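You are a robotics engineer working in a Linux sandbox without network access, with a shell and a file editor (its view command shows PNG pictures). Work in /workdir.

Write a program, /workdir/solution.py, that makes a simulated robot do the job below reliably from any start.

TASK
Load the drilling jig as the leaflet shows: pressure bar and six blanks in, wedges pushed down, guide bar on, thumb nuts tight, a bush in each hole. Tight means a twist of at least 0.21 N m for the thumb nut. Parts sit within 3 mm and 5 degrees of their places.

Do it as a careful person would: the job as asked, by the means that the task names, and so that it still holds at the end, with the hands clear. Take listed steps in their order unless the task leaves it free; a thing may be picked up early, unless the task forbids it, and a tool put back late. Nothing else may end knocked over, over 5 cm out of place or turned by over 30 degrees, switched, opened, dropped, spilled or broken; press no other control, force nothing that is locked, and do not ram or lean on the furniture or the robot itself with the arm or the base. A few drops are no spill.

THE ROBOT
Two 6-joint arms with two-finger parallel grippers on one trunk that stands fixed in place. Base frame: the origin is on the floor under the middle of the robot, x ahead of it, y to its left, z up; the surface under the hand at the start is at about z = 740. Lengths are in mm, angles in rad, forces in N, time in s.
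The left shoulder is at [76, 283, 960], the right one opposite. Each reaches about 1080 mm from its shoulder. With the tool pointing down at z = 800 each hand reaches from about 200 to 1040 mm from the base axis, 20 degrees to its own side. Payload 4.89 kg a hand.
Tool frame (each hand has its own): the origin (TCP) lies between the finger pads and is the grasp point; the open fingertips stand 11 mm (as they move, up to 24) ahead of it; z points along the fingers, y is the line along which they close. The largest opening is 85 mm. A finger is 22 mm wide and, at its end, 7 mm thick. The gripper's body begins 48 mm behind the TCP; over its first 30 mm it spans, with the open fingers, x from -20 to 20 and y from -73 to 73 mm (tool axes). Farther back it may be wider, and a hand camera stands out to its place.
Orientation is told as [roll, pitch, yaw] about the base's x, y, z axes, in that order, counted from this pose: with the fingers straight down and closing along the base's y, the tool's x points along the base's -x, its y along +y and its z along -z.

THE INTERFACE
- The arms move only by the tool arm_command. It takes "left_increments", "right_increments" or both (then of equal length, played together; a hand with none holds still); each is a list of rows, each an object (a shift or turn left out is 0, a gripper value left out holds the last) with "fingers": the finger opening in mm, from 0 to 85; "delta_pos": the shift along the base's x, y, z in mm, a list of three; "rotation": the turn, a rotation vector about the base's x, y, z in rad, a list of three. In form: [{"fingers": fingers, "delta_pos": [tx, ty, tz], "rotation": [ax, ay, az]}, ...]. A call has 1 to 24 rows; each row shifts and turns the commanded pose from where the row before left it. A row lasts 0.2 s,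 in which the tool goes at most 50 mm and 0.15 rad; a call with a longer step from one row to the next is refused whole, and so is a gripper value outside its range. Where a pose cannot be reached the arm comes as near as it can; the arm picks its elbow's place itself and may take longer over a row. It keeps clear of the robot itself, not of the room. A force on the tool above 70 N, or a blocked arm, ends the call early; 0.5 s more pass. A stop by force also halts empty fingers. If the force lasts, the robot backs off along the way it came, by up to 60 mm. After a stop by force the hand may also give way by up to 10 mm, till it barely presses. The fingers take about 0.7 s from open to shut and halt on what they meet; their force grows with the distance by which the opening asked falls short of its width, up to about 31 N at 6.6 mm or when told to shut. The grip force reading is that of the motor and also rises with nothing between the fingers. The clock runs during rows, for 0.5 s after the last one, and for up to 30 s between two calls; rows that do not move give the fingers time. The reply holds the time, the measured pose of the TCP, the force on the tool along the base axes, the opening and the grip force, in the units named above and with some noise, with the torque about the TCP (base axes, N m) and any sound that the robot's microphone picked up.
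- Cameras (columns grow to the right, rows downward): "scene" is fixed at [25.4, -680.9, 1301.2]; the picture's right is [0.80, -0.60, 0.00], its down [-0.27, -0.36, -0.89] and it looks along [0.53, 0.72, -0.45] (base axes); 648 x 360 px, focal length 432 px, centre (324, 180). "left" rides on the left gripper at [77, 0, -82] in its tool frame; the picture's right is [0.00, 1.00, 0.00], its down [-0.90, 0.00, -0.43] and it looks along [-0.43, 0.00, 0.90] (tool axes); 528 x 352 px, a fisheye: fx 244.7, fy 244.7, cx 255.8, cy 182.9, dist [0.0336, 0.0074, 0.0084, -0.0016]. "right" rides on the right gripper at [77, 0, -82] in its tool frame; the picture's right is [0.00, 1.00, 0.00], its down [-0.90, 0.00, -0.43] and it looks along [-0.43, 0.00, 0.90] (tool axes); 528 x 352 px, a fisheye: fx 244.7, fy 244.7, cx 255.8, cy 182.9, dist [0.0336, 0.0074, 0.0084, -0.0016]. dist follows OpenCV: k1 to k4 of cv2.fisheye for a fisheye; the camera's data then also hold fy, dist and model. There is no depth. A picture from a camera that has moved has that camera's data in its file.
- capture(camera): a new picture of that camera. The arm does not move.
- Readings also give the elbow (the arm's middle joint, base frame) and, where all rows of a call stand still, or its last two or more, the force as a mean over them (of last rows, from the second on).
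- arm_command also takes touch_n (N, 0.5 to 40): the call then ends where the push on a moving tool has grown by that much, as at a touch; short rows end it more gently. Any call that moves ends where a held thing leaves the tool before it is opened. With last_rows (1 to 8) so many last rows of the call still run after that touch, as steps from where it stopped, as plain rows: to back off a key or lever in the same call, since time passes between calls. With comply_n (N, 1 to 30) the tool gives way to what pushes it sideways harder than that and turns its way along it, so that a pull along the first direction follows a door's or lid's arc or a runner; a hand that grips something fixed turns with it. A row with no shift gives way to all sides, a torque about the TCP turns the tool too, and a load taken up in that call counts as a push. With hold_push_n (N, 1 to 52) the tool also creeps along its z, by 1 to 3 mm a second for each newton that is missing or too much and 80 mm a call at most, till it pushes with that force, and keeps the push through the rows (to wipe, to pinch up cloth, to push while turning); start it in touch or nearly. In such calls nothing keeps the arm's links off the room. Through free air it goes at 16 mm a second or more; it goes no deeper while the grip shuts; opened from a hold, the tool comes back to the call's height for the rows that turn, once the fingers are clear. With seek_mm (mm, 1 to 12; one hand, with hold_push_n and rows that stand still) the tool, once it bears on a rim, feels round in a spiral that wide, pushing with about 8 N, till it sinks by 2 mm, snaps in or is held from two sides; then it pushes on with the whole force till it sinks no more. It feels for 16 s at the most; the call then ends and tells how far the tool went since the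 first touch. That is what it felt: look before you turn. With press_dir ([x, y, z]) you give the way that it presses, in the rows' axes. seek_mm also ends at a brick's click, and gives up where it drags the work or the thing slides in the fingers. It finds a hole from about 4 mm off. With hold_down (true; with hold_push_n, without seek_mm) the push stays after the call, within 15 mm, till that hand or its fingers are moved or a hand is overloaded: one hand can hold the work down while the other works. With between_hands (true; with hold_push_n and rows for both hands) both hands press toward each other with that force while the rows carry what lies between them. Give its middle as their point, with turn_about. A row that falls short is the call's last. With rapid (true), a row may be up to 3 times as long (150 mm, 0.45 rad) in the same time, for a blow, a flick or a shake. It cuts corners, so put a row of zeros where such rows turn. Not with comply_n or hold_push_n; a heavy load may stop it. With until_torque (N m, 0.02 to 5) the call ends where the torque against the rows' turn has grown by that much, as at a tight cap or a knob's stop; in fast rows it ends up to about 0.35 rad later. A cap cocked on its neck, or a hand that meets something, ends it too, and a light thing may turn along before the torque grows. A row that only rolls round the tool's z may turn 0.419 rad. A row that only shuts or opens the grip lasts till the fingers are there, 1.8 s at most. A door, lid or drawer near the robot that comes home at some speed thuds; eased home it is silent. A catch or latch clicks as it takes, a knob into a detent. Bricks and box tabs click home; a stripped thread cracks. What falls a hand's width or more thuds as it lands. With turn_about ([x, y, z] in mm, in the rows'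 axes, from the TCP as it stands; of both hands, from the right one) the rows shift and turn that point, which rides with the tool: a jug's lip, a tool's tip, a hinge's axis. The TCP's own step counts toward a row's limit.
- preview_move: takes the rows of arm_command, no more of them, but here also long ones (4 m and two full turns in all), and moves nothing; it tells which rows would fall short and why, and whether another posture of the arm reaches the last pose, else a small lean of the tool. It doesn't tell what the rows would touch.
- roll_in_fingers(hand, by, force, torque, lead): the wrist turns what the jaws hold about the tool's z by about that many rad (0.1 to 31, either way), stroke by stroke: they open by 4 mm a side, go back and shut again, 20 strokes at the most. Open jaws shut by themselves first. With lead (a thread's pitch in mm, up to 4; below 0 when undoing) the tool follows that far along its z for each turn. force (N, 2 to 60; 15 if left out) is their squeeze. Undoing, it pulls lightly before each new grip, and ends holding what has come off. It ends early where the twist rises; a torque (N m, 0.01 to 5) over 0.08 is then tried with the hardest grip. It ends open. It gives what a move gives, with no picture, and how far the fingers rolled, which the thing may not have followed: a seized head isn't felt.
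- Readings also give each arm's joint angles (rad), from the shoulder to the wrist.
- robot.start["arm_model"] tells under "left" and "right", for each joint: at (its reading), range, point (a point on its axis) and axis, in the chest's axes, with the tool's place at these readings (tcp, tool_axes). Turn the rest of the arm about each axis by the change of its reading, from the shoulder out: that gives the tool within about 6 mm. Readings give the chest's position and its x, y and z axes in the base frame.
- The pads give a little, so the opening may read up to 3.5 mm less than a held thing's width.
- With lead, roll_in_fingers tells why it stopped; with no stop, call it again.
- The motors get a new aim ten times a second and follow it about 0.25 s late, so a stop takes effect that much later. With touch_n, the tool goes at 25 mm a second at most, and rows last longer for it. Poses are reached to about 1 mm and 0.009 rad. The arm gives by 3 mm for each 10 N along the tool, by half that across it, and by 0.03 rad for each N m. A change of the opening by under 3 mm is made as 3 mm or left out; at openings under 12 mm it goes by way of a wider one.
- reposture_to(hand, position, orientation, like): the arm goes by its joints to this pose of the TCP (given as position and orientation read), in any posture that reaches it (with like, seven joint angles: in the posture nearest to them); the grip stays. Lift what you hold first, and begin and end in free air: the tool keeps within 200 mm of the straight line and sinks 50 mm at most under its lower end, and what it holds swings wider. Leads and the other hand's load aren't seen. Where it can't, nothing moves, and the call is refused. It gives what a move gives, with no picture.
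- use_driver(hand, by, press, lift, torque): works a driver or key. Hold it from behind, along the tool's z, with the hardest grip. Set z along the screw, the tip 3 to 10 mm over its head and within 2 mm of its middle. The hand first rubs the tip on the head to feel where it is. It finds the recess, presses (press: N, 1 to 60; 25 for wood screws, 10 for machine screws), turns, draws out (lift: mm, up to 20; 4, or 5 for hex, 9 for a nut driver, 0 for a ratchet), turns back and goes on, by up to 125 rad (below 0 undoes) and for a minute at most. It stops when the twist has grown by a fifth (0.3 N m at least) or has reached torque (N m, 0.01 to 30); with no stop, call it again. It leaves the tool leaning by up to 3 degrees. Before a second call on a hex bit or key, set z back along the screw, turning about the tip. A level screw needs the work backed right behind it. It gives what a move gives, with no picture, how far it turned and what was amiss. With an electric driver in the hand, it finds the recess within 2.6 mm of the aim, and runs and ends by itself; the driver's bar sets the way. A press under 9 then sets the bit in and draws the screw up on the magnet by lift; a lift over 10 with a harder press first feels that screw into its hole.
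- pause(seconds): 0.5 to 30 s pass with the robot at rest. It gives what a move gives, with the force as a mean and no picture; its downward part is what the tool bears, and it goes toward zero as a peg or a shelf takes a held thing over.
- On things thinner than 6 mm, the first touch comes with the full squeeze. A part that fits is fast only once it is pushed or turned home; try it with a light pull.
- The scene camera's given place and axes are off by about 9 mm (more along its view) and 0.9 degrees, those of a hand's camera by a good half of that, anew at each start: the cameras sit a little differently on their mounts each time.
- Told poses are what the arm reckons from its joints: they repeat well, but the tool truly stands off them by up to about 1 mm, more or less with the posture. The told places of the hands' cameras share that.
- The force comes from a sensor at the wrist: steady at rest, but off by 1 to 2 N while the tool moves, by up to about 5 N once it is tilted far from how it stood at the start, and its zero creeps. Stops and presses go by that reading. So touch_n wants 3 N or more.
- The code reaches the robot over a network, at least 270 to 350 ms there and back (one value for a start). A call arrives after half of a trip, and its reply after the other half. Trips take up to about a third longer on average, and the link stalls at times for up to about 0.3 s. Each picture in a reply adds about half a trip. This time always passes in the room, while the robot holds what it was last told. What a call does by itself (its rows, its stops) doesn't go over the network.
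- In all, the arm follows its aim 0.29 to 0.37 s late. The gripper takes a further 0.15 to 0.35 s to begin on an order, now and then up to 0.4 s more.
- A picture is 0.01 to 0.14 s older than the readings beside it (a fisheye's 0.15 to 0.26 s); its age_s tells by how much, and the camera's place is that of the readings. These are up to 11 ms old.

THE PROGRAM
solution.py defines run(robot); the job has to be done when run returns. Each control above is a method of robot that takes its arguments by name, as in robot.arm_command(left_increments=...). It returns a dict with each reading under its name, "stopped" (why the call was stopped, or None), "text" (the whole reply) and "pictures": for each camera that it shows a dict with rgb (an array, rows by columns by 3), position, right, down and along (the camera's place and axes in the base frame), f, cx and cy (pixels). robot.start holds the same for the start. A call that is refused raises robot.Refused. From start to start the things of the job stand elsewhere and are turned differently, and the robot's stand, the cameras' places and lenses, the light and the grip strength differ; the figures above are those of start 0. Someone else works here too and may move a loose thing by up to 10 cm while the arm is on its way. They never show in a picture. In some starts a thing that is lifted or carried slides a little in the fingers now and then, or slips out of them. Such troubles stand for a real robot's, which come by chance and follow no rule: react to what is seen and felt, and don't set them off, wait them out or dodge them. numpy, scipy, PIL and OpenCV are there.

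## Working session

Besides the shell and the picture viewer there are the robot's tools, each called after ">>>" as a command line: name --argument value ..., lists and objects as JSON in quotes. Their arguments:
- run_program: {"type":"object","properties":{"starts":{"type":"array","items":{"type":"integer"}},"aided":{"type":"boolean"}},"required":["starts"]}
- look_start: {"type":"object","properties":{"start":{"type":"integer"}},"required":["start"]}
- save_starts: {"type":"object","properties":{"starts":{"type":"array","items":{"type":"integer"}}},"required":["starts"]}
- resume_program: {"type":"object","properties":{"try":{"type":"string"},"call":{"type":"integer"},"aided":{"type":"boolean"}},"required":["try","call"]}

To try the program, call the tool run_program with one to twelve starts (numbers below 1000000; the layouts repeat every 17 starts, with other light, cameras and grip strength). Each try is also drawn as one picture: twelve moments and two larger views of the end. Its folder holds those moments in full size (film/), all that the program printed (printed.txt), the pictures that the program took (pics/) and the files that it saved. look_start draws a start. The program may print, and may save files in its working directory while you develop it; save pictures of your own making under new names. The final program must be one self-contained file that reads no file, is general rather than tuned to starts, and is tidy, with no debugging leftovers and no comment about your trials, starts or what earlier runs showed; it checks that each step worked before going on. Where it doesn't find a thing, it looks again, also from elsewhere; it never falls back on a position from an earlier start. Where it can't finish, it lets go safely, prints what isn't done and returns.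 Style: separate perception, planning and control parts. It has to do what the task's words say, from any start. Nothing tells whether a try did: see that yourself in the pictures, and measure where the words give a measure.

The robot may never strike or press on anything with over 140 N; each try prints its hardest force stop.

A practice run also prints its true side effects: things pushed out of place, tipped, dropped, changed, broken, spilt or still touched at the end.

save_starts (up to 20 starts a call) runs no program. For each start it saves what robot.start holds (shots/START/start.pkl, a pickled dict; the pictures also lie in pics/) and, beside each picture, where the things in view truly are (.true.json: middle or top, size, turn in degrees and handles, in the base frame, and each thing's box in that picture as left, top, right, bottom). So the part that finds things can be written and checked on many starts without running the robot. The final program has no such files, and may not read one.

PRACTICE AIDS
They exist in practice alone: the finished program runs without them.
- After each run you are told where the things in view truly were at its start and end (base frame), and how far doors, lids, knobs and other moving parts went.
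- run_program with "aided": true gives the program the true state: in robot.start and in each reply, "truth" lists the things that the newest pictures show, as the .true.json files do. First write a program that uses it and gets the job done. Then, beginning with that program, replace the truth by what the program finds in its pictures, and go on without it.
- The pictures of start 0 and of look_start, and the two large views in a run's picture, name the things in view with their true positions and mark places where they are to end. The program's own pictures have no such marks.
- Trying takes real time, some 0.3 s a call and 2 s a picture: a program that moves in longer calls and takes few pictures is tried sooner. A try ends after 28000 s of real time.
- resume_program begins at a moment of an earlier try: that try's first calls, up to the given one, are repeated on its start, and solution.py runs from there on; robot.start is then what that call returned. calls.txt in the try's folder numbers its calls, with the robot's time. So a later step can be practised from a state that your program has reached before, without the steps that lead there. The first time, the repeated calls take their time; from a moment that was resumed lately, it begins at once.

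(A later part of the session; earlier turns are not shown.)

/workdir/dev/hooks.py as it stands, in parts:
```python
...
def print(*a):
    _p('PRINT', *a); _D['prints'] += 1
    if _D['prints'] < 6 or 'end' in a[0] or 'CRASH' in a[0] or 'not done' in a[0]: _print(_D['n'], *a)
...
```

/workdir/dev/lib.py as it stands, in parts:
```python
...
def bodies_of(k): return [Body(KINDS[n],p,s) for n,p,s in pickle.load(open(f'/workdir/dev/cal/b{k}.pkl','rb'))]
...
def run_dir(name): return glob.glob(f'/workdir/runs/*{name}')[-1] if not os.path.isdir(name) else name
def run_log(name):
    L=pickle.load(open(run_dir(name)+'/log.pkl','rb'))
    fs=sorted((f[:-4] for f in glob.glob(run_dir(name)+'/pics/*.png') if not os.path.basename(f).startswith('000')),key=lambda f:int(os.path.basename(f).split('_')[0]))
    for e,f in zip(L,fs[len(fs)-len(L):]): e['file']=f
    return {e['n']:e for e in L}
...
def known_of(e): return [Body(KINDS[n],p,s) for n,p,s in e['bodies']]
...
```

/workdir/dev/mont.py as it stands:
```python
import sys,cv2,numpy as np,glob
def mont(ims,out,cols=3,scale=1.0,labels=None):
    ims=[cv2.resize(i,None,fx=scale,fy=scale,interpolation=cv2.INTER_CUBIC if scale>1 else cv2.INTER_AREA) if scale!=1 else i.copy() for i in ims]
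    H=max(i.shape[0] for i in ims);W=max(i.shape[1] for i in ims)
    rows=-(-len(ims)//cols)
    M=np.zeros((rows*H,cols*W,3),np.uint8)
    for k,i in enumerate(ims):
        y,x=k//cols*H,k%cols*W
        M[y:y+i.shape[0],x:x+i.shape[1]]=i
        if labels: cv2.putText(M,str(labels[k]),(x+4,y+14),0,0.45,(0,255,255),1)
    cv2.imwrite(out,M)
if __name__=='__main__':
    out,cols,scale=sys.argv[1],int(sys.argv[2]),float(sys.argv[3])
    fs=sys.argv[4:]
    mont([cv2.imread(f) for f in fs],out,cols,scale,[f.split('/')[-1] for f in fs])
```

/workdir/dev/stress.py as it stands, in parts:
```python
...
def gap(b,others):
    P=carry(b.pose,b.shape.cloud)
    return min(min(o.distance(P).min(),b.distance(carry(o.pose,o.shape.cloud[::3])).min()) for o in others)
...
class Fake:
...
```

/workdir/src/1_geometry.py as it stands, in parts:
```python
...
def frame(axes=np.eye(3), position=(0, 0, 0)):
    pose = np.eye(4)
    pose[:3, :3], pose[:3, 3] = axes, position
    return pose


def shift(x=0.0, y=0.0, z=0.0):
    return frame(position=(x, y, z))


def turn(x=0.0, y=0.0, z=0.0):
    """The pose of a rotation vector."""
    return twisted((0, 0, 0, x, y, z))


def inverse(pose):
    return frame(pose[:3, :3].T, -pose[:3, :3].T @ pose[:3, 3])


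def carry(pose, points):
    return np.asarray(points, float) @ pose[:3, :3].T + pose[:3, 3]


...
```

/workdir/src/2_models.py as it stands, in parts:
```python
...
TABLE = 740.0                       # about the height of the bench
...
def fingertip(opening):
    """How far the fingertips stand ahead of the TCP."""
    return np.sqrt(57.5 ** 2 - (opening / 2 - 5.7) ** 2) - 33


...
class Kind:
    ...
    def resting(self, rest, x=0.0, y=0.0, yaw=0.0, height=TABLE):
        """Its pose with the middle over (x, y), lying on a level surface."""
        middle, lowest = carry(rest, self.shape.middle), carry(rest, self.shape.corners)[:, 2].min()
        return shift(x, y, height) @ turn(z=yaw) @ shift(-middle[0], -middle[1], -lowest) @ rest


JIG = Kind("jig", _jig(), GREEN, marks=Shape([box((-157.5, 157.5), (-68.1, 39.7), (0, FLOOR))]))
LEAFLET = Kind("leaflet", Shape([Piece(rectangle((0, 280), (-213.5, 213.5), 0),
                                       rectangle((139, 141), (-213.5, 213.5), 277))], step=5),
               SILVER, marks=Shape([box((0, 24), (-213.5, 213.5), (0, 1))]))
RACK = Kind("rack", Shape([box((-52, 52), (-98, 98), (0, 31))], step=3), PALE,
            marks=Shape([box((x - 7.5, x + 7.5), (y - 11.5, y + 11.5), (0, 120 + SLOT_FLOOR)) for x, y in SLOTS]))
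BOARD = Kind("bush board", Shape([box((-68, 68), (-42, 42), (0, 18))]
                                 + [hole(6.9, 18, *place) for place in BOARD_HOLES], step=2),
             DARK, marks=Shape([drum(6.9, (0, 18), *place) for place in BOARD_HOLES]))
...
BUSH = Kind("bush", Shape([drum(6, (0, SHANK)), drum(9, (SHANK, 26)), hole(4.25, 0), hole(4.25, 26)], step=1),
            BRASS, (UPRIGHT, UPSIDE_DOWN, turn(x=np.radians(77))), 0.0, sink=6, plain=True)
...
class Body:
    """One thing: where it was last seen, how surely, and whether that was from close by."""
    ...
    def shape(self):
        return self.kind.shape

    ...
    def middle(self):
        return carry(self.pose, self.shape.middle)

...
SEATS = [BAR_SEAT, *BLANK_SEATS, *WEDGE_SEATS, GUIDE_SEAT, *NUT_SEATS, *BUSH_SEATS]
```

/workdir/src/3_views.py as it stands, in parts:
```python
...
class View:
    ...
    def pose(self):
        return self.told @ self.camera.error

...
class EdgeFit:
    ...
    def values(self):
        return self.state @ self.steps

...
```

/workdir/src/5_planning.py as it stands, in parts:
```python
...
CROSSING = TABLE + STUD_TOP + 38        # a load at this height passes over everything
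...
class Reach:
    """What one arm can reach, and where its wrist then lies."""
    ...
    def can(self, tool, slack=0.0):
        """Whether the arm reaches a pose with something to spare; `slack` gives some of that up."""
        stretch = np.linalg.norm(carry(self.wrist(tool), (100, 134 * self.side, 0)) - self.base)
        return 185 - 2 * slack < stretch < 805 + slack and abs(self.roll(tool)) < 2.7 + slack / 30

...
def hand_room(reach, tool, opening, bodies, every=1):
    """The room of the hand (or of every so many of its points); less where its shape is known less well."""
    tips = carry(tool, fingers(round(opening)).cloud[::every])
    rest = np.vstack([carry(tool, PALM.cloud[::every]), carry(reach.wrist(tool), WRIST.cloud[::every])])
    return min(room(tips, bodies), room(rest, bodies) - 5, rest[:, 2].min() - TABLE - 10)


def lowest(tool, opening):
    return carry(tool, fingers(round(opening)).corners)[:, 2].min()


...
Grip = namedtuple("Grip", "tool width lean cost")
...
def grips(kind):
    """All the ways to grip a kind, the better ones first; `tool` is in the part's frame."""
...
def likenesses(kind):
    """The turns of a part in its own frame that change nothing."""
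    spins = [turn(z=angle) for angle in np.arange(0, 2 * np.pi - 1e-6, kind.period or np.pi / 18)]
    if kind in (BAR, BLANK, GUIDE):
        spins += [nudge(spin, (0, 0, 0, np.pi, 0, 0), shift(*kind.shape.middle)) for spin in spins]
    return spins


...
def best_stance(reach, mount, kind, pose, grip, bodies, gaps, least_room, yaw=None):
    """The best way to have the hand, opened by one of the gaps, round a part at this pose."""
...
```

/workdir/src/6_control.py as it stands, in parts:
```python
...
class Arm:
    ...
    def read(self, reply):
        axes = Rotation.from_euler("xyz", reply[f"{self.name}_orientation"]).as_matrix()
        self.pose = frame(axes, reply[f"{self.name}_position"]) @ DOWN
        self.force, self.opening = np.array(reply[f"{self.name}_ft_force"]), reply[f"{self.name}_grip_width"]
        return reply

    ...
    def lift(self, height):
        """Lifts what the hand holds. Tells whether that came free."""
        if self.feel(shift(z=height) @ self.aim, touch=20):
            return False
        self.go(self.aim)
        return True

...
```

View /tmp/o.png

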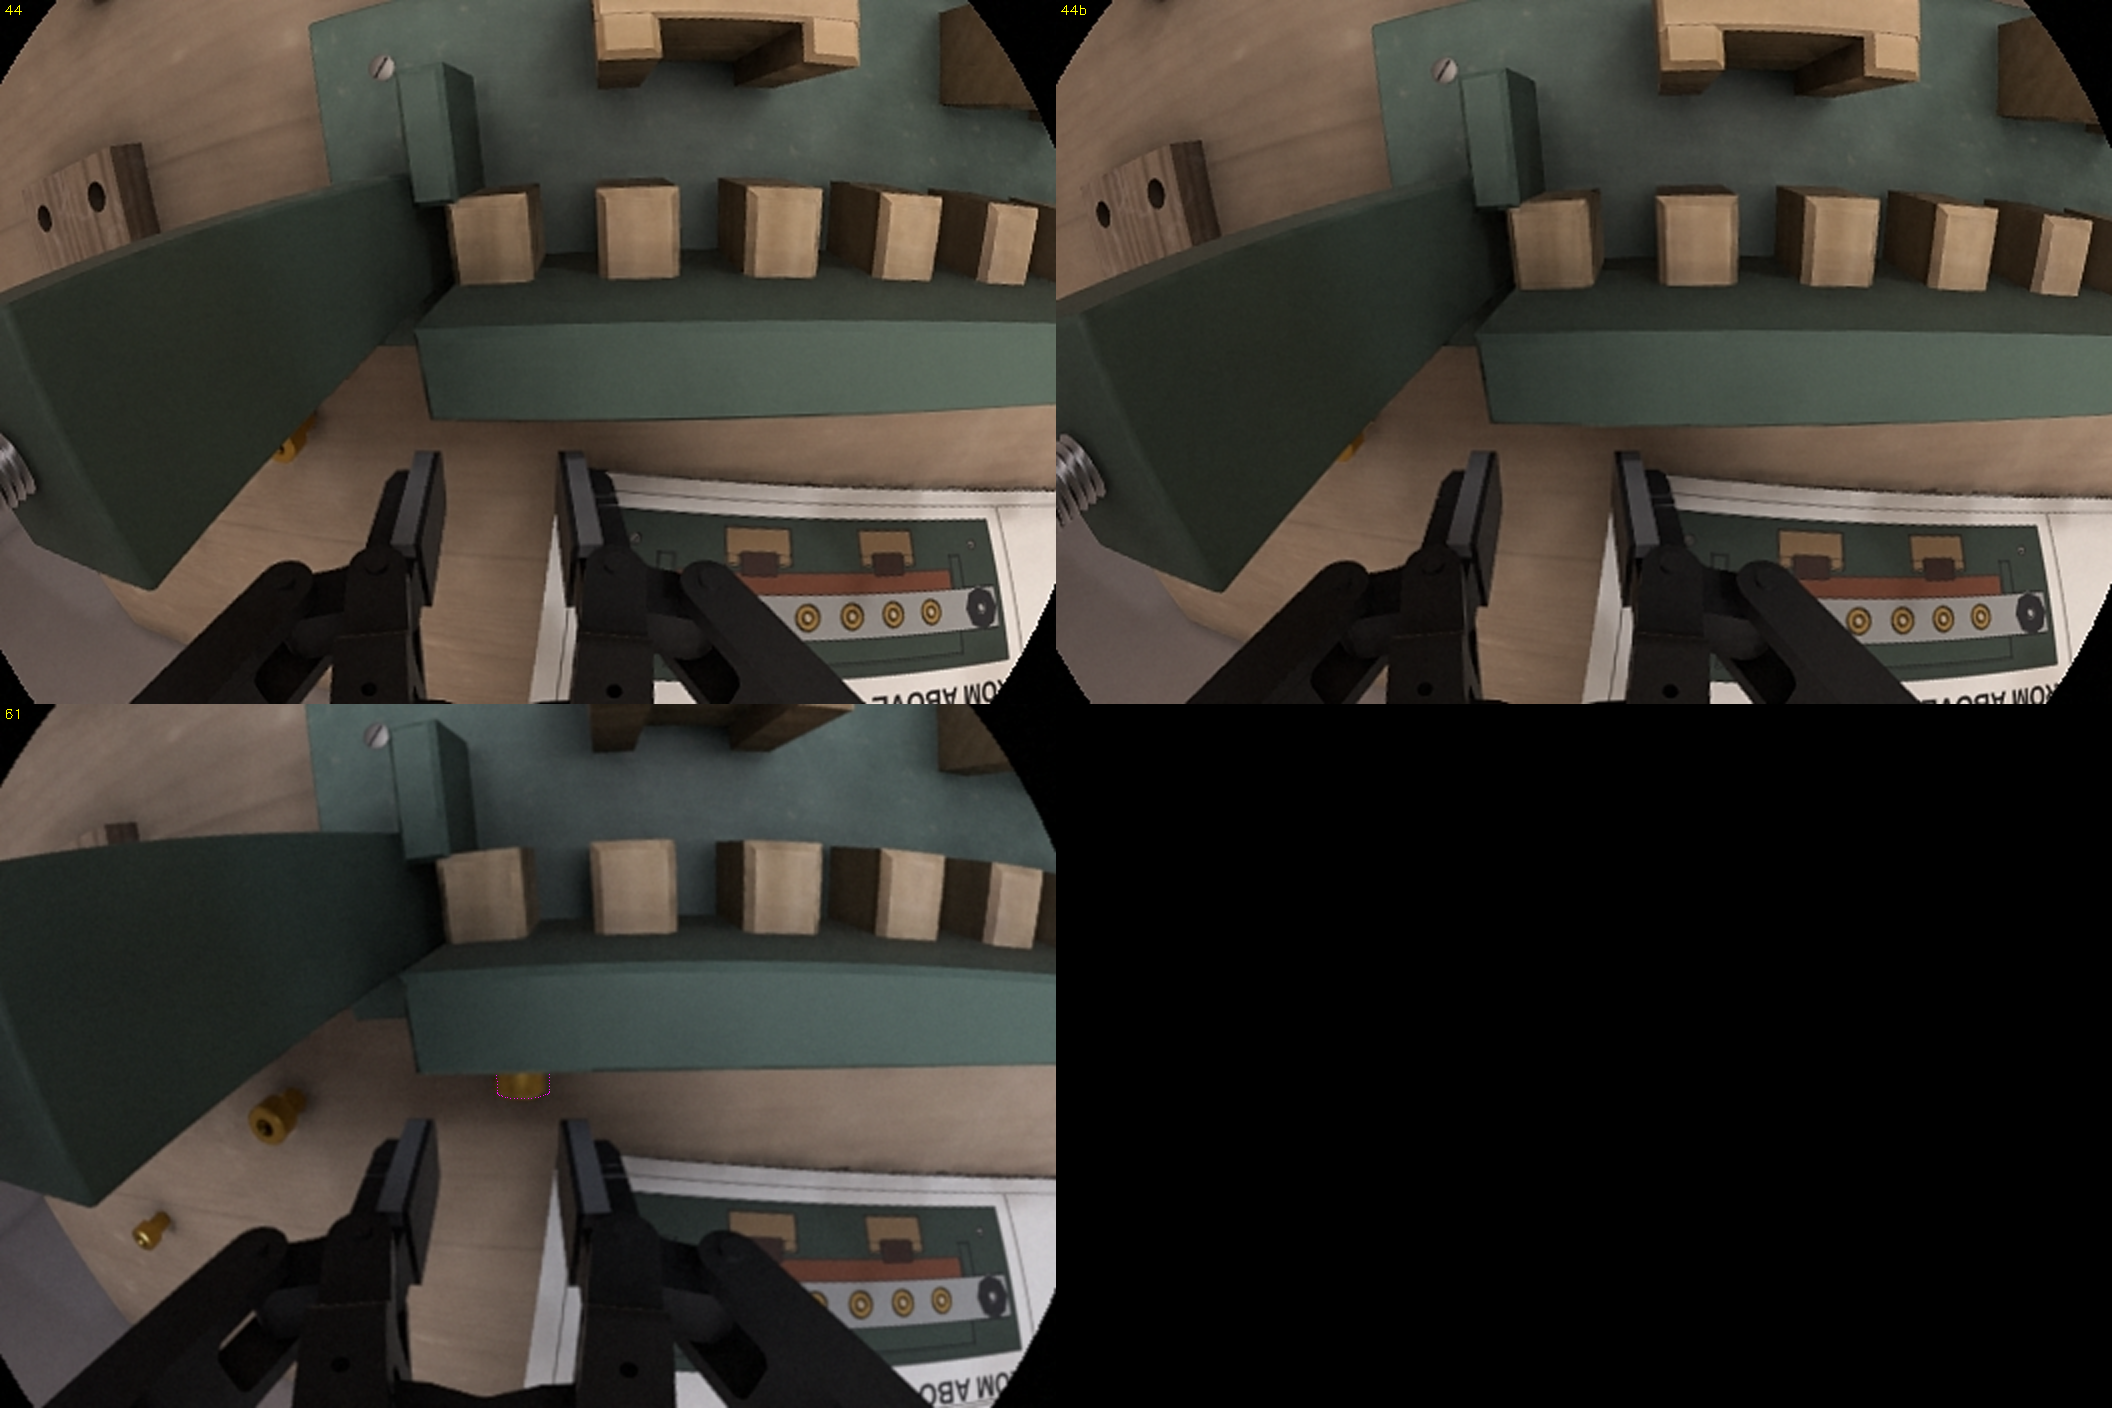

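```bash
cd /workdir; cat > dev/dbg55.py <<'EOF'
exec(open('/workdir/dev/lib.py').read())
import collections
name=sys.argv[1]; L=run_log(name); S=pickle.load(open(run_dir(name)+'/start.pkl','rb'))
reach=Reach(np.add(S['arm_model']['right']['point'][0],S['chest position']))
for n in map(int,sys.argv[2:]):
    n=min(k for k in L if k>=n); e=L[n]; B=known_of(e)
    part=next(b for b in B if b.kind is BUSH and not b.upright); bodies=[b for b in B if b is not part]
    print('call',n,part.middle,'axis',part.pose[:3,2])
    for grip in grips(BUSH):
        c=collections.Counter(); best=(-99,None)
        for likeness in likenesses(BUSH):
            tool=part.pose@likeness@grip.tool; lift=shift(z=CROSSING-TABLE)
            if tool[2,2]>-.6: c['flat']+=1
            elif abs(tool[2,1])>.24: c['axis']+=1
            elif lowest(tool,grip.width)<TABLE+1: c['low']+=1
            elif not (reach.can(tool) and reach.can(lift@tool)): c['reach']+=1
            else:
                rs={b.kind.name+str(b.middle[:2].round()):hand_room(reach,tool,grip.width+7,[b]) for b in bodies}; r=min(rs.values()); c['room']+=1
                if r>best[0]: best=(round(r,1),{k:round(v,1) for k,v in rs.items() if v<3},tool[:3,2].round(2))
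        if 'room' in c or grip.width==26: print('  ',grip.width,round(np.degrees(grip.lean)),round(grip.cost,2),{k:v for k,v in c.items() if k not in('flat','axis')},best)
EOF
python3 dev/dbg55.py 049_start55 53
```

```text
call 53 [ 711.31 -104.98  748.72] axis [0.02 0.97 0.22]
   18 45 0.74 {'low': 2, 'room': 1} (np.float64(-10.0), {'jig[624. -30.]': np.float64(-10.0)}, array([-0.01, -0.53, -0.85]))
   18 45 0.74 {'room': 1, 'low': 2} (np.float64(-10.0), {'jig[624. -30.]': np.float64(-10.0)}, array([-0.01, -0.53, -0.85]))
   18 26 0.74 {'low': 2, 'room': 1} (np.float64(-15.5), {'jig[624. -30.]': np.float64(-15.5), 'leaflet[929.  64.]': np.float64(-15.5), 'rack[504. 238.]': np.float64(-15.5), 'bush board[ 653. -335.]': np.float64(-15.5), 'blank[578. 216.]': np.float64(-15.5), 'blank[530. 212.]': np.float64(-15.5), 'wedge[482. 208.]': np.float64(-15.5), 'wedge[435. 204.]': np.float64(-15.5), 'blank[573. 271.]': np.float64(-15.5), 'blank[526. 268.]': np.float64(-15.5), 'blank[478. 264.]': np.float64(-15.5), 'blank[430. 260.]': np.float64(-15.5), 'pressure bar[ 437. -106.]': np.float64(-15.5), 'guide bar[ 628. -240.]': np.float64(-15.5), 'thumb nut[ 539. -306.]': np.float64(-15.5), 'thumb nut[ 517. -443.]': np.float64(-15.5), 'bush[ 343. -254.]': np.float64(-15.5), 'bush[ 570. -404.]': np.float64(-15.5), 'bush[ 776. -189.]': np.float64(-15.5), 'bush[ 888. -325.]': np.float64(-15.5), 'bush[ 733. -149.]': np.float64(-15.5)}, array([-0.01, -0.78, -0.63]))
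   18 26 0.74 {'room': 1, 'low': 2} (np.float64(-13.8), {'jig[624. -30.]': np.float64(-13.8)}, array([-0.01, -0.78, -0.63]))
   18 31 0.76 {'low': 2, 'room': 1} (np.float64(-13.7), {'jig[624. -30.]': np.float64(-13.7), 'leaflet[929.  64.]': np.float64(-3.3), 'rack[504. 238.]': np.float64(-3.3), 'bush board[ 653. -335.]': np.float64(-3.3), 'blank[578. 216.]': np.float64(-3.3), 'blank[530. 212.]': np.float64(-3.3), 'wedge[482. 208.]': np.float64(-3.3), 'wedge[435. 204.]': np.float64(-3.3), 'blank[573. 271.]': np.float64(-3.3), 'blank[526. 268.]': np.float64(-3.3), 'blank[478. 264.]': np.float64(-3.3), 'blank[430. 260.]': np.float64(-3.3), 'pressure bar[ 437. -106.]': np.float64(-3.3), 'guide bar[ 628. -240.]': np.float64(-3.3), 'thumb nut[ 539. -306.]': np.float64(-3.3), 'thumb nut[ 517. -443.]': np.float64(-3.3), 'bush[ 343. -254.]': np.float64(-3.3), 'bush[ 570. -404.]': np.float64(-3.3), 'bush[ 776. -189.]': np.float64(-3.3), 'bush[ 888. -325.]': np.float64(-3.3), 'bush[ 733. -149.]': np.float64(-3.3)}, array([-0.01, -0.72, -0.69]))
   18 31 0.76 {'room': 1, 'low': 2} (np.float64(-13.7), {'jig[624. -30.]': np.float64(-13.7)}, array([-0.01, -0.72, -0.69]))
   18 52 0.77 {'low': 2, 'room': 1} (np.float64(-10.0), {'jig[624. -30.]': np.float64(-10.0)}, array([-0.01, -0.42, -0.91]))
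   18 52 0.77 {'room': 1, 'low': 2} (np.float64(-10.0), {'jig[624. -30.]': np.float64(-10.0)}, array([-0.01, -0.42, -0.91]))
   18 38 0.8 {'low': 2, 'room': 1} (np.float64(-10.0), {'jig[624. -30.]': np.float64(-10.0)}, array([-0.01, -0.63, -0.78]))
   18 38 0.8 {'room': 1, 'low': 2} (np.float64(-10.0), {'jig[624. -30.]': np.float64(-10.0)}, array([-0.01, -0.63, -0.78]))
   18 90 0.8 {'room': 3} (np.float64(-1.5), {'jig[624. -30.]': np.float64(-1.5)}, array([-0.17,  0.22, -0.96]))
   18 90 0.8 {'room': 3} (np.float64(-1.5), {'jig[624. -30.]': np.float64(-1.5)}, array([-0.17,  0.22, -0.96]))
   18 77 0.8 {'room': 3} (np.float64(-0.5), {'jig[624. -30.]': np.float64(-0.5)}, array([-0.17, -0.  , -0.99]))
   18 77 0.8 {'room': 3} (np.float64(-0.5), {'jig[624. -30.]': np.float64(-0.5)}, array([-0.17, -0.  , -0.99]))
   18 45 0.84 {'room': 3} (np.float64(-7.2), {'jig[624. -30.]': np.float64(-7.2)}, array([-0.13, -0.53, -0.84]))
   18 45 0.84 {'room': 3} (np.float64(-7.2), {'jig[624. -30.]': np.float64(-7.2)}, array([-0.13, -0.53, -0.84]))
   18 52 0.87 {'room': 3} (np.float64(-4.9), {'jig[624. -30.]': np.float64(-4.9)}, array([-0.14, -0.42, -0.89]))
   18 52 0.87 {'room': 3} (np.float64(-4.9), {'jig[624. -30.]': np.float64(-4.9)}, array([-0.14, -0.42, -0.89]))
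   18 31 0.95 {'low': 2, 'room': 1} (np.float64(-13.8), {'jig[624. -30.]': np.float64(-13.8), 'leaflet[929.  64.]': np.float64(-3.5), 'rack[504. 238.]': np.float64(-3.5), 'bush board[ 653. -335.]': np.float64(-3.5), 'blank[578. 216.]': np.float64(-3.5), 'blank[530. 212.]': np.float64(-3.5), 'wedge[482. 208.]': np.float64(-3.5), 'wedge[435. 204.]': np.float64(-3.5), 'blank[573. 271.]': np.float64(-3.5), 'blank[526. 268.]': np.float64(-3.5), 'blank[478. 264.]': np.float64(-3.5), 'blank[430. 260.]': np.float64(-3.5), 'pressure bar[ 437. -106.]': np.float64(-3.5), 'guide bar[ 628. -240.]': np.float64(-3.5), 'thumb nut[ 539. -306.]': np.float64(-3.5), 'thumb nut[ 517. -443.]': np.float64(-3.5), 'bush[ 343. -254.]': np.float64(-3.5), 'bush[ 570. -404.]': np.float64(-3.5), 'bush[ 776. -189.]': np.float64(-3.5), 'bush[ 888. -325.]': np.float64(-3.5), 'bush[ 733. -149.]': np.float64(-3.5)}, array([-0.01, -0.72, -0.69]))
   18 31 0.95 {'room': 1, 'low': 2} (np.float64(-13.8), {'jig[624. -30.]': np.float64(-13.8)}, array([-0.01, -0.72, -0.69]))
   18 26 0.96 {'low': 2, 'room': 1} (np.float64(-14.6), {'jig[624. -30.]': np.float64(-14.6), 'leaflet[929.  64.]': np.float64(-14.6), 'rack[504. 238.]': np.float64(-14.6), 'bush board[ 653. -335.]': np.float64(-14.6), 'blank[578. 216.]': np.float64(-14.6), 'blank[530. 212.]': np.float64(-14.6), 'wedge[482. 208.]': np.float64(-14.6), 'wedge[435. 204.]': np.float64(-14.6), 'blank[573. 271.]': np.float64(-14.6), 'blank[526. 268.]': np.float64(-14.6), 'blank[478. 264.]': np.float64(-14.6), 'blank[430. 260.]': np.float64(-14.6), 'pressure bar[ 437. -106.]': np.float64(-14.6), 'guide bar[ 628. -240.]': np.float64(-14.6), 'thumb nut[ 539. -306.]': np.float64(-14.6), 'thumb nut[ 517. -443.]': np.float64(-14.6), 'bush[ 343. -254.]': np.float64(-14.6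), 'bush[ 570. -404.]': np.float64(-14.6), 'bush[ 776. -189.]': np.float64(-14.6), 'bush[ 888. -325.]': np.float64(-14.6), 'bush[ 733. -149.]': np.float64(-14.6)}, array([-0.01, -0.78, -0.63]))
   18 26 0.96 {'room': 1, 'low': 2} (np.float64(-13.9), {'jig[624. -30.]': np.float64(-13.9)}, array([-0.01, -0.78, -0.63]))
   18 38 0.98 {'low': 2, 'room': 1} (np.float64(-10.0), {'jig[624. -30.]': np.float64(-10.0)}, array([-0.01, -0.63, -0.78]))
   18 38 0.98 {'room': 1, 'low': 2} (np.float64(-10.0), {'jig[624. -30.]': np.float64(-10.0)}, array([-0.01, -0.63, -0.78]))
   18 31 0.99 {'low': 2, 'room': 1} (np.float64(-13.7), {'jig[624. -30.]': np.float64(-13.7), 'leaflet[929.  64.]': np.float64(-2.2), 'rack[504. 238.]': np.float64(-2.2), 'bush board[ 653. -335.]': np.float64(-2.2), 'blank[578. 216.]': np.float64(-2.2), 'blank[530. 212.]': np.float64(-2.2), 'wedge[482. 208.]': np.float64(-2.2), 'wedge[435. 204.]': np.float64(-2.2), 'blank[573. 271.]': np.float64(-2.2), 'blank[526. 268.]': np.float64(-2.2), 'blank[478. 264.]': np.float64(-2.2), 'blank[430. 260.]': np.float64(-2.2), 'pressure bar[ 437. -106.]': np.float64(-2.2), 'guide bar[ 628. -240.]': np.float64(-2.2), 'thumb nut[ 539. -306.]': np.float64(-2.2), 'thumb nut[ 517. -443.]': np.float64(-2.2), 'bush[ 343. -254.]': np.float64(-2.2), 'bush[ 570. -404.]': np.float64(-2.2), 'bush[ 776. -189.]': np.float64(-2.2), 'bush[ 888. -325.]': np.float64(-2.2), 'bush[ 733. -149.]': np.float64(-2.2)}, array([-0.01, -0.72, -0.69]))
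   18 31 0.99 {'room': 1, 'low': 2} (np.float64(-13.7), {'jig[624. -30.]': np.float64(-13.7)}, array([-0.01, -0.72, -0.69]))
   18 45 1.02 {'low': 2, 'room': 1} (np.float64(-10.0), {'jig[624. -30.]': np.float64(-10.0)}, array([-0.01, -0.53, -0.85]))
   18 45 1.02 {'room': 1, 'low': 2} (np.float64(-10.0), {'jig[624. -30.]': np.float64(-10.0)}, array([-0.01, -0.53, -0.85]))
   18 38 1.02 {'room': 3} (np.float64(-9.4), {'jig[624. -30.]': np.float64(-9.4)}, array([-0.12, -0.63, -0.77]))
   18 38 1.02 {'room': 3} (np.float64(-9.4), {'jig[624. -30.]': np.float64(-9.4)}, array([-0.12, -0.63, -0.77]))
   18 52 1.06 {'room': 3} (np.float64(-5.1), {'jig[624. -30.]': np.float64(-5.1)}, array([-0.14, -0.42, -0.89]))
   18 52 1.06 {'room': 3} (np.float64(-5.1), {'jig[624. -30.]': np.float64(-5.1)}, array([-0.14, -0.42, -0.89]))
   18 45 1.06 {'room': 3} (np.float64(-7.0), {'jig[624. -30.]': np.float64(-7.0)}, array([-0.13, -0.53, -0.84]))
   18 45 1.06 {'room': 3} (np.float64(-7.0), {'jig[624. -30.]': np.float64(-7.0)}, array([-0.13, -0.53, -0.84]))
   18 90 1.08 {'room': 3} (np.float64(-1.1), {'jig[624. -30.]': np.float64(-1.1)}, array([-0.17,  0.22, -0.96]))
   18 90 1.08 {'room': 3} (np.float64(-1.1), {'jig[624. -30.]': np.float64(-1.1)}, array([-0.17,  0.22, -0.96]))
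   18 77 1.08 {'room': 3} (np.float64(0.1), {'jig[624. -30.]': np.float64(0.1)}, array([-0.17, -0.  , -0.99]))
   18 77 1.08 {'room': 3} (np.float64(0.1), {'jig[624. -30.]': np.float64(0.1)}, array([-0.17, -0.  , -0.99]))
   18 52 1.1 {'room': 3} (np.float64(-4.7), {'jig[624. -30.]': np.float64(-4.7)}, array([-0.14, -0.42, -0.89]))
   18 52 1.1 {'room': 3} (np.float64(-4.7), {'jig[624. -30.]': np.float64(-4.7)}, array([-0.14, -0.42, -0.89]))
   26 0 2.0 {'room': 1, 'low': 10} (np.float64(-5.1), {'jig[624. -30.]': np.float64(-5.1)}, array([ 0.  ,  0.22, -0.97]))
   26 0 2.45 {'room': 3, 'low': 8} (np.float64(-5.3), {'jig[624. -30.]': np.float64(-5.3), 'bush[ 733. -149.]': np.float64(1.1)}, array([-0.17,  0.22, -0.96]))
   26 180 2.8 {'low': 10, 'room': 1} (np.float64(-5.1), {'jig[624. -30.]': np.float64(-5.1)}, array([ 0.  ,  0.22, -0.97]))
   26 180 3.25 {'low': 8, 'room': 3} (np.float64(-5.3), {'jig[624. -30.]': np.float64(-5.3), 'bush[ 733. -149.]': np.float64(1.1)}, array([-0.17,  0.22, -0.96]))
```

```bash
cd /workdir; cat > dev/cover.py <<'EOF'
"""cover.py A B: lying bushes round the loaded jig; which can be had by which means."""
import sys
args=list(map(int,sys.argv[1:])); sys.argv=['x']
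exec(open('/workdir/dev/stress.py').read().split("if __name__")[0])
R=[Fake(n).reach for n in ('right','left')]
def case(seed):
    r=np.random.default_rng(seed); B=[b for b in bodies_of(seed%17) if b.kind in (JIG,LEAFLET,BOARD,RACK)]; jig=next(b for b in B if b.kind is JIG)
    B+=[Body(s.kind,s.pose(jig)) for s in SEATS[:-3]]
    while True:
        p=carry(jig.pose,(r.uniform(-230,230),r.uniform(-140,130),0)); b=Body(BUSH,BUSH.resting(BUSH.rests[2],p[0],p[1],r.uniform(0,6.28)))
        if gap(b,B)>2: return b,B,jig
def can_grip(b,B): return any(best_stance(re,MOUNT,BUSH,b.pose,g,B,(7,),1.5).pose is not None for re in R for g in grips(BUSH))
if __name__=='__main__':
    out=[]
    for seed in range(*args):
        b,B,jig=case(seed); ok=can_grip(b,B); out.append((seed,ok,carry(inverse(jig.pose),b.middle)[:2],gap(b,B)))
    pickle.dump(out,open(f'/tmp/cover{args[0]}.pkl','wb'))
EOF
export OMP_NUM_THREADS=1 OPENBLAS_NUM_THREADS=1; time (python3 dev/cover.py 0 150 & python3 dev/cover.py 150 300; wait); python3 - <<'EOF'
import pickle,numpy as np
O=pickle.load(open('/tmp/cover0.pkl','rb'))+pickle.load(open('/tmp/cover150.pkl','rb'))
for name,f in (('behind',lambda p:p[1]>40 and abs(p[0])<170),('front',lambda p:p[1]<-68 and abs(p[0])<170),('ends',lambda p:abs(p[0])>=170)):
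    for lo,hi in ((2,10),(10,20),(20,35),(35,200)):
        s=[o[1] for o in O if f(o[2]) and lo<=o[3]<hi]; print(name,(lo,hi),sum(s),'/',len(s))
EOF
```

```text
behind (2, 10) 3 / 16
behind (10, 20) 20 / 26
behind (20, 35) 41 / 42
behind (35, 200) 13 / 16
front (2, 10) 5 / 15
front (10, 20) 13 / 13
front (20, 35) 26 / 26
front (35, 200) 23 / 23
ends (2, 10) 8 / 21
ends (10, 20) 25 / 26
ends (20, 35) 53 / 53
ends (35, 200) 23 / 23
real	0m15.437s
user	0m27.943s
sys	0m0.221s
```

```bash
cd /workdir; cat > dev/cover2.py <<'EOF'
import sys
args=sys.argv[1:]; sys.argv=['x']
exec(open('/workdir/dev/cover.py').read().rsplit("if __name__",1)[0].replace("args=list","_a=list"))
O=pickle.load(open('/tmp/cover0.pkl','rb'))+pickle.load(open('/tmp/cover150.pkl','rb'))
hard=[case(o[0])+(o[3],) for o in O if not o[1]]
L=run_log('049_start55'); B=known_of(L[max(L)]); p=next(b for b in B if b.kind is BUSH and not b.upright); hard.append((p,[b for b in B if b is not p],None,24))
def make(angles,offsets,depths,leans):
    G=[]
    for a in np.radians(angles):
        axis=np.array([np.sin(a),0,np.cos(a)]); side=np.cross(axis,Y); s=BUSH.shape.corners@axis; width=np.ptp(s)
        hi,lo=(BUSH.shape.corners[np.abs(s-f(s))<.3].mean(0) for f in (np.max,np.min)); mid=(hi+lo)/2; mid[1]=0
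        for off,depth,lean in itertools.product(offsets,depths,np.radians(leans)):
            if abs(off)+abs((hi-lo)@side)/2>10: continue
            along=carry(turn(*axis*lean),-Y)
            G.append(Grip(frame(np.c_[np.cross(axis,along),axis,along],mid+off*side+along*(depth-fingertip(width))),width,0,3))
    return G
T={'flipZ':make([0,180],[0],[3,0],[0]),'Z+off':make([0,180],[0,7,-7],[3,0],[0]),'X+off':make([90,270],[0,7,-7],[3,0],[0,15,-15,30,-30]),
   'diag30':make([30,150,210,330],[0],[2,0],[0,20,-20]),'diag30+off':make([30,150,210,330],[0,6,-6],[2,0],[0,20,-20]),'diag60':make([60,120,240,300],[0],[2,0],[0,20,-20]),
   'diag45':make([45,135,225,315],[0,5,-5],[2,0],[0,20,-20]),'diag70':make([70,110,250,290],[0],[2,0],[0,20,-20])}
for k in args:
    ok=[any(best_stance(re,MOUNT,BUSH,b.pose,g,B,(7,),1.5).pose is not None for re in R for g in T[k]) for b,B,_,_ in hard]
    print(f'{k:11}',len(T[k]),''.join('x' if o else '.' for o,h in zip(ok,hard) if h[3]<10),''.join('x' if o else '.' for o,h in zip(ok,hard) if h[3]>=10),flush=True)
EOF
export OMP_NUM_THREADS=1 OPENBLAS_NUM_THREADS=1; time (python3 dev/cover2.py flipZ Z+off X+off diag30+off & python3 dev/cover2.py diag30 diag60 diag45 diag70; wait)
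```

```text
flipZ       4 .....x....x......................... ........x...
Z+off       12 .x...x...xx......x.x.xx..x...xx....x xx......x..x
diag30      24 .xx..x...xx......x.x.xxxxx......x..x xx..x.x.x..x
diag60      24 ..x.....x.x...x..x....xxxxx...x..xxx xxx.x.xx...x
X+off       60 ....x..xx........x...xx...x........x .x..x..x....
diag45      72 .xx..xx.x.x.xxx.xx...xxxxxx.....xxxx x.x.x.xxxx.x
diag70      24 ...x....x.....x.xx....xx..x......xxx xx.....x..xx
diag30+off  72 .xx..xx..xx.x.x..x.x.xxxxx..x...x.xx xx.xx.x.xx.x
real	0m32.239s
user	0m57.592s
sys	0m0.228s
```

```bash
cd /workdir; for f in $(grep -l -E "left the tool|does not hold" runs/*/log.txt); do echo "== $f"; grep -n -B2 -E "left the tool|does not hold" $f | grep -v "^--" | cut -c1-150 | head -4; grep -A14 -E "does not hold" $f | grep found | head -1 | cut -c1-120; done 2>&1 | tail -70
```

```text
== runs/025_start39/log.txt
97-[219 581s]    jig 0.37 [688.4 -30.4 740.1] -90.2
98-[221 587s]    feel True rest[-0.2  1.1 15.1] rot[ 0.8 -0.1 -0.2] F[ 0.7  1.1 -3.7] w29.9
99:[222 589s]    ! arm_command stopped in row 7 (right hand): the held thing left the tool; the commanded pose is now the measured one []
100:[222 589s] PRINT trouble: the right arm did not arrive: stopped in row 7 (right hand): the held thing left the tool; the commanded pose is now the
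== runs/032_start45/log.txt
99-[223 571s]    gave [689.4  19.5 899.6] -90.3 F[0.  1.3 0.8] T[5. 0. 1.]
100-[224 573s]    feel True rest[ 0.5  0.8 15.8] rot[0.8 0.1 0.1] F[ 2.   0.  -0.7] w30.0
101:[225 575s]    ! arm_command stopped in row 6 (right hand): the held thing left the tool; the commanded pose is now the measured one []
102:[225 575s] PRINT trouble: the right arm did not arrive: stopped in row 6 (right hand): the held thing left the tool; the commanded pose is now the
== runs/032_start46/log.txt
187-[343 1204s]    fit1 bush 0.70 d[-0.1  0.5  0. ] r[0. 0. 0.] err[-0.4  1.1  0. ] tilt0
188-[345 1209s]    feel False rest[ 0.4 -1.1 -0.1] rot[ 0.1  0.  -0.1] F[-1.2 -0.2 -0.1] w32.5
189:[348 1216s]    ! arm_command stopped in row 9 (right hand): the held thing left the tool; the commanded pose is now the measured one ['heard: thud
190:[348 1216s] PRINT trouble: the right arm did not arrive: stopped in row 9 (right hand): the held thing left the tool; the commanded pose is now th
== runs/032_start56/log.txt
187-[350 1165s]    fit1 bush 0.71 d[-0.9 -0.1  0. ] r[0. 0. 0.] err[ 0.5 -0.8  0. ] tilt0
188-[352 1169s]    feel False rest[ 0.3  1.  -0.5] rot[-0.1  0.1 -0.3] F[ 0.2 -0.4  0.4] w32.0
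189:[354 1172s]    ! arm_command stopped in row 5 (left hand): the held thing left the tool; the commanded pose is now the measured one []
190:[354 1172s] PRINT trouble: the left arm did not arrive: stopped in row 5 (left hand): the held thing left the tool; the commanded pose is now the 
== runs/044_start50/log.txt
94-[209 543s]    fit1 guide bar 0.98 d[-0.   0.3  0. ] r[0. 0. 0.] err[-0.1  0.6  0. ] tilt0
95-[211 548s]    feel False rest[0.3 0.1 0.6] rot[0.3 0.2 0.1] F[ 0.  -0.2  0.2] w44.4
96:[213 552s]    ! arm_command stopped in row 6 (right hand): the held thing left the tool; the commanded pose is now the measured one []
97:[213 552s] PRINT trouble: the right arm did not arrive: stopped in row 6 (right hand): the held thing left the tool; the commanded pose is now the 
== runs/044_start55/log.txt
13-[45 117s]    fit1 bush 0.73 d[-0.3  0.9  0. ] r[0. 0. 0.] err[-0.   0.4  0. ] tilt0
14-[47 122s]    feel False rest[ 0.7 -0.8  0.3] rot[-0.1  0.3 -0.2] F[-0.4  0.2  0.7] w31.6
15:[50 127s]    ! arm_command stopped in row 4 (right hand): the held thing left the tool; the commanded pose is now the measured one ['heard: thud']
16:[50 127s] PRINT trouble: the right arm did not arrive: stopped in row 4 (right hand): the held thing left the tool; the commanded pose is now the m
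== runs/048_start58/log.txt
109-[231 571s]    fit1 guide bar 0.97 d[ 0.2 -0.1  0. ] r[0. 0. 0.] err[0.6 0.5 0. ] tilt0
110-[233 576s]    feel False rest[-0.1 -0.2 -0.3] rot[-0.2  0.   0.1] F[0.4 0.3 1.9] w44.3
111:[235 581s]    ! arm_command stopped in row 8 (right hand): the held thing left the tool; the commanded pose is now the measured one []
112:[235 581s] PRINT trouble: the right hand does not hold the guide bar as it should
[243 598s] found guide bar 0.85[ 622. -234.]z1
== runs/049_start50/log.txt
13-[43 120s]    fit1 pressure bar 0.90 d[1.  0.6 0. ] r[ 0.   0.  -0.1] err[0.5 1.7 0. ] tilt0
14-[45 125s]    feel False rest[ 0.9  0.7 -0.1] rot[-0.2  0.1  0. ] F[-0.4 -0.5  0. ] w32.3
15:[47 128s]    ! arm_command stopped in row 6 (right hand): the held thing left the tool; the commanded pose is now the measured one []
16:[47 128s] PRINT trouble: the right hand does not hold the pressure bar as it should
[55 146s] found pressure bar 0.86[405.  60.]z1 0.35[404.  72.]z1
```

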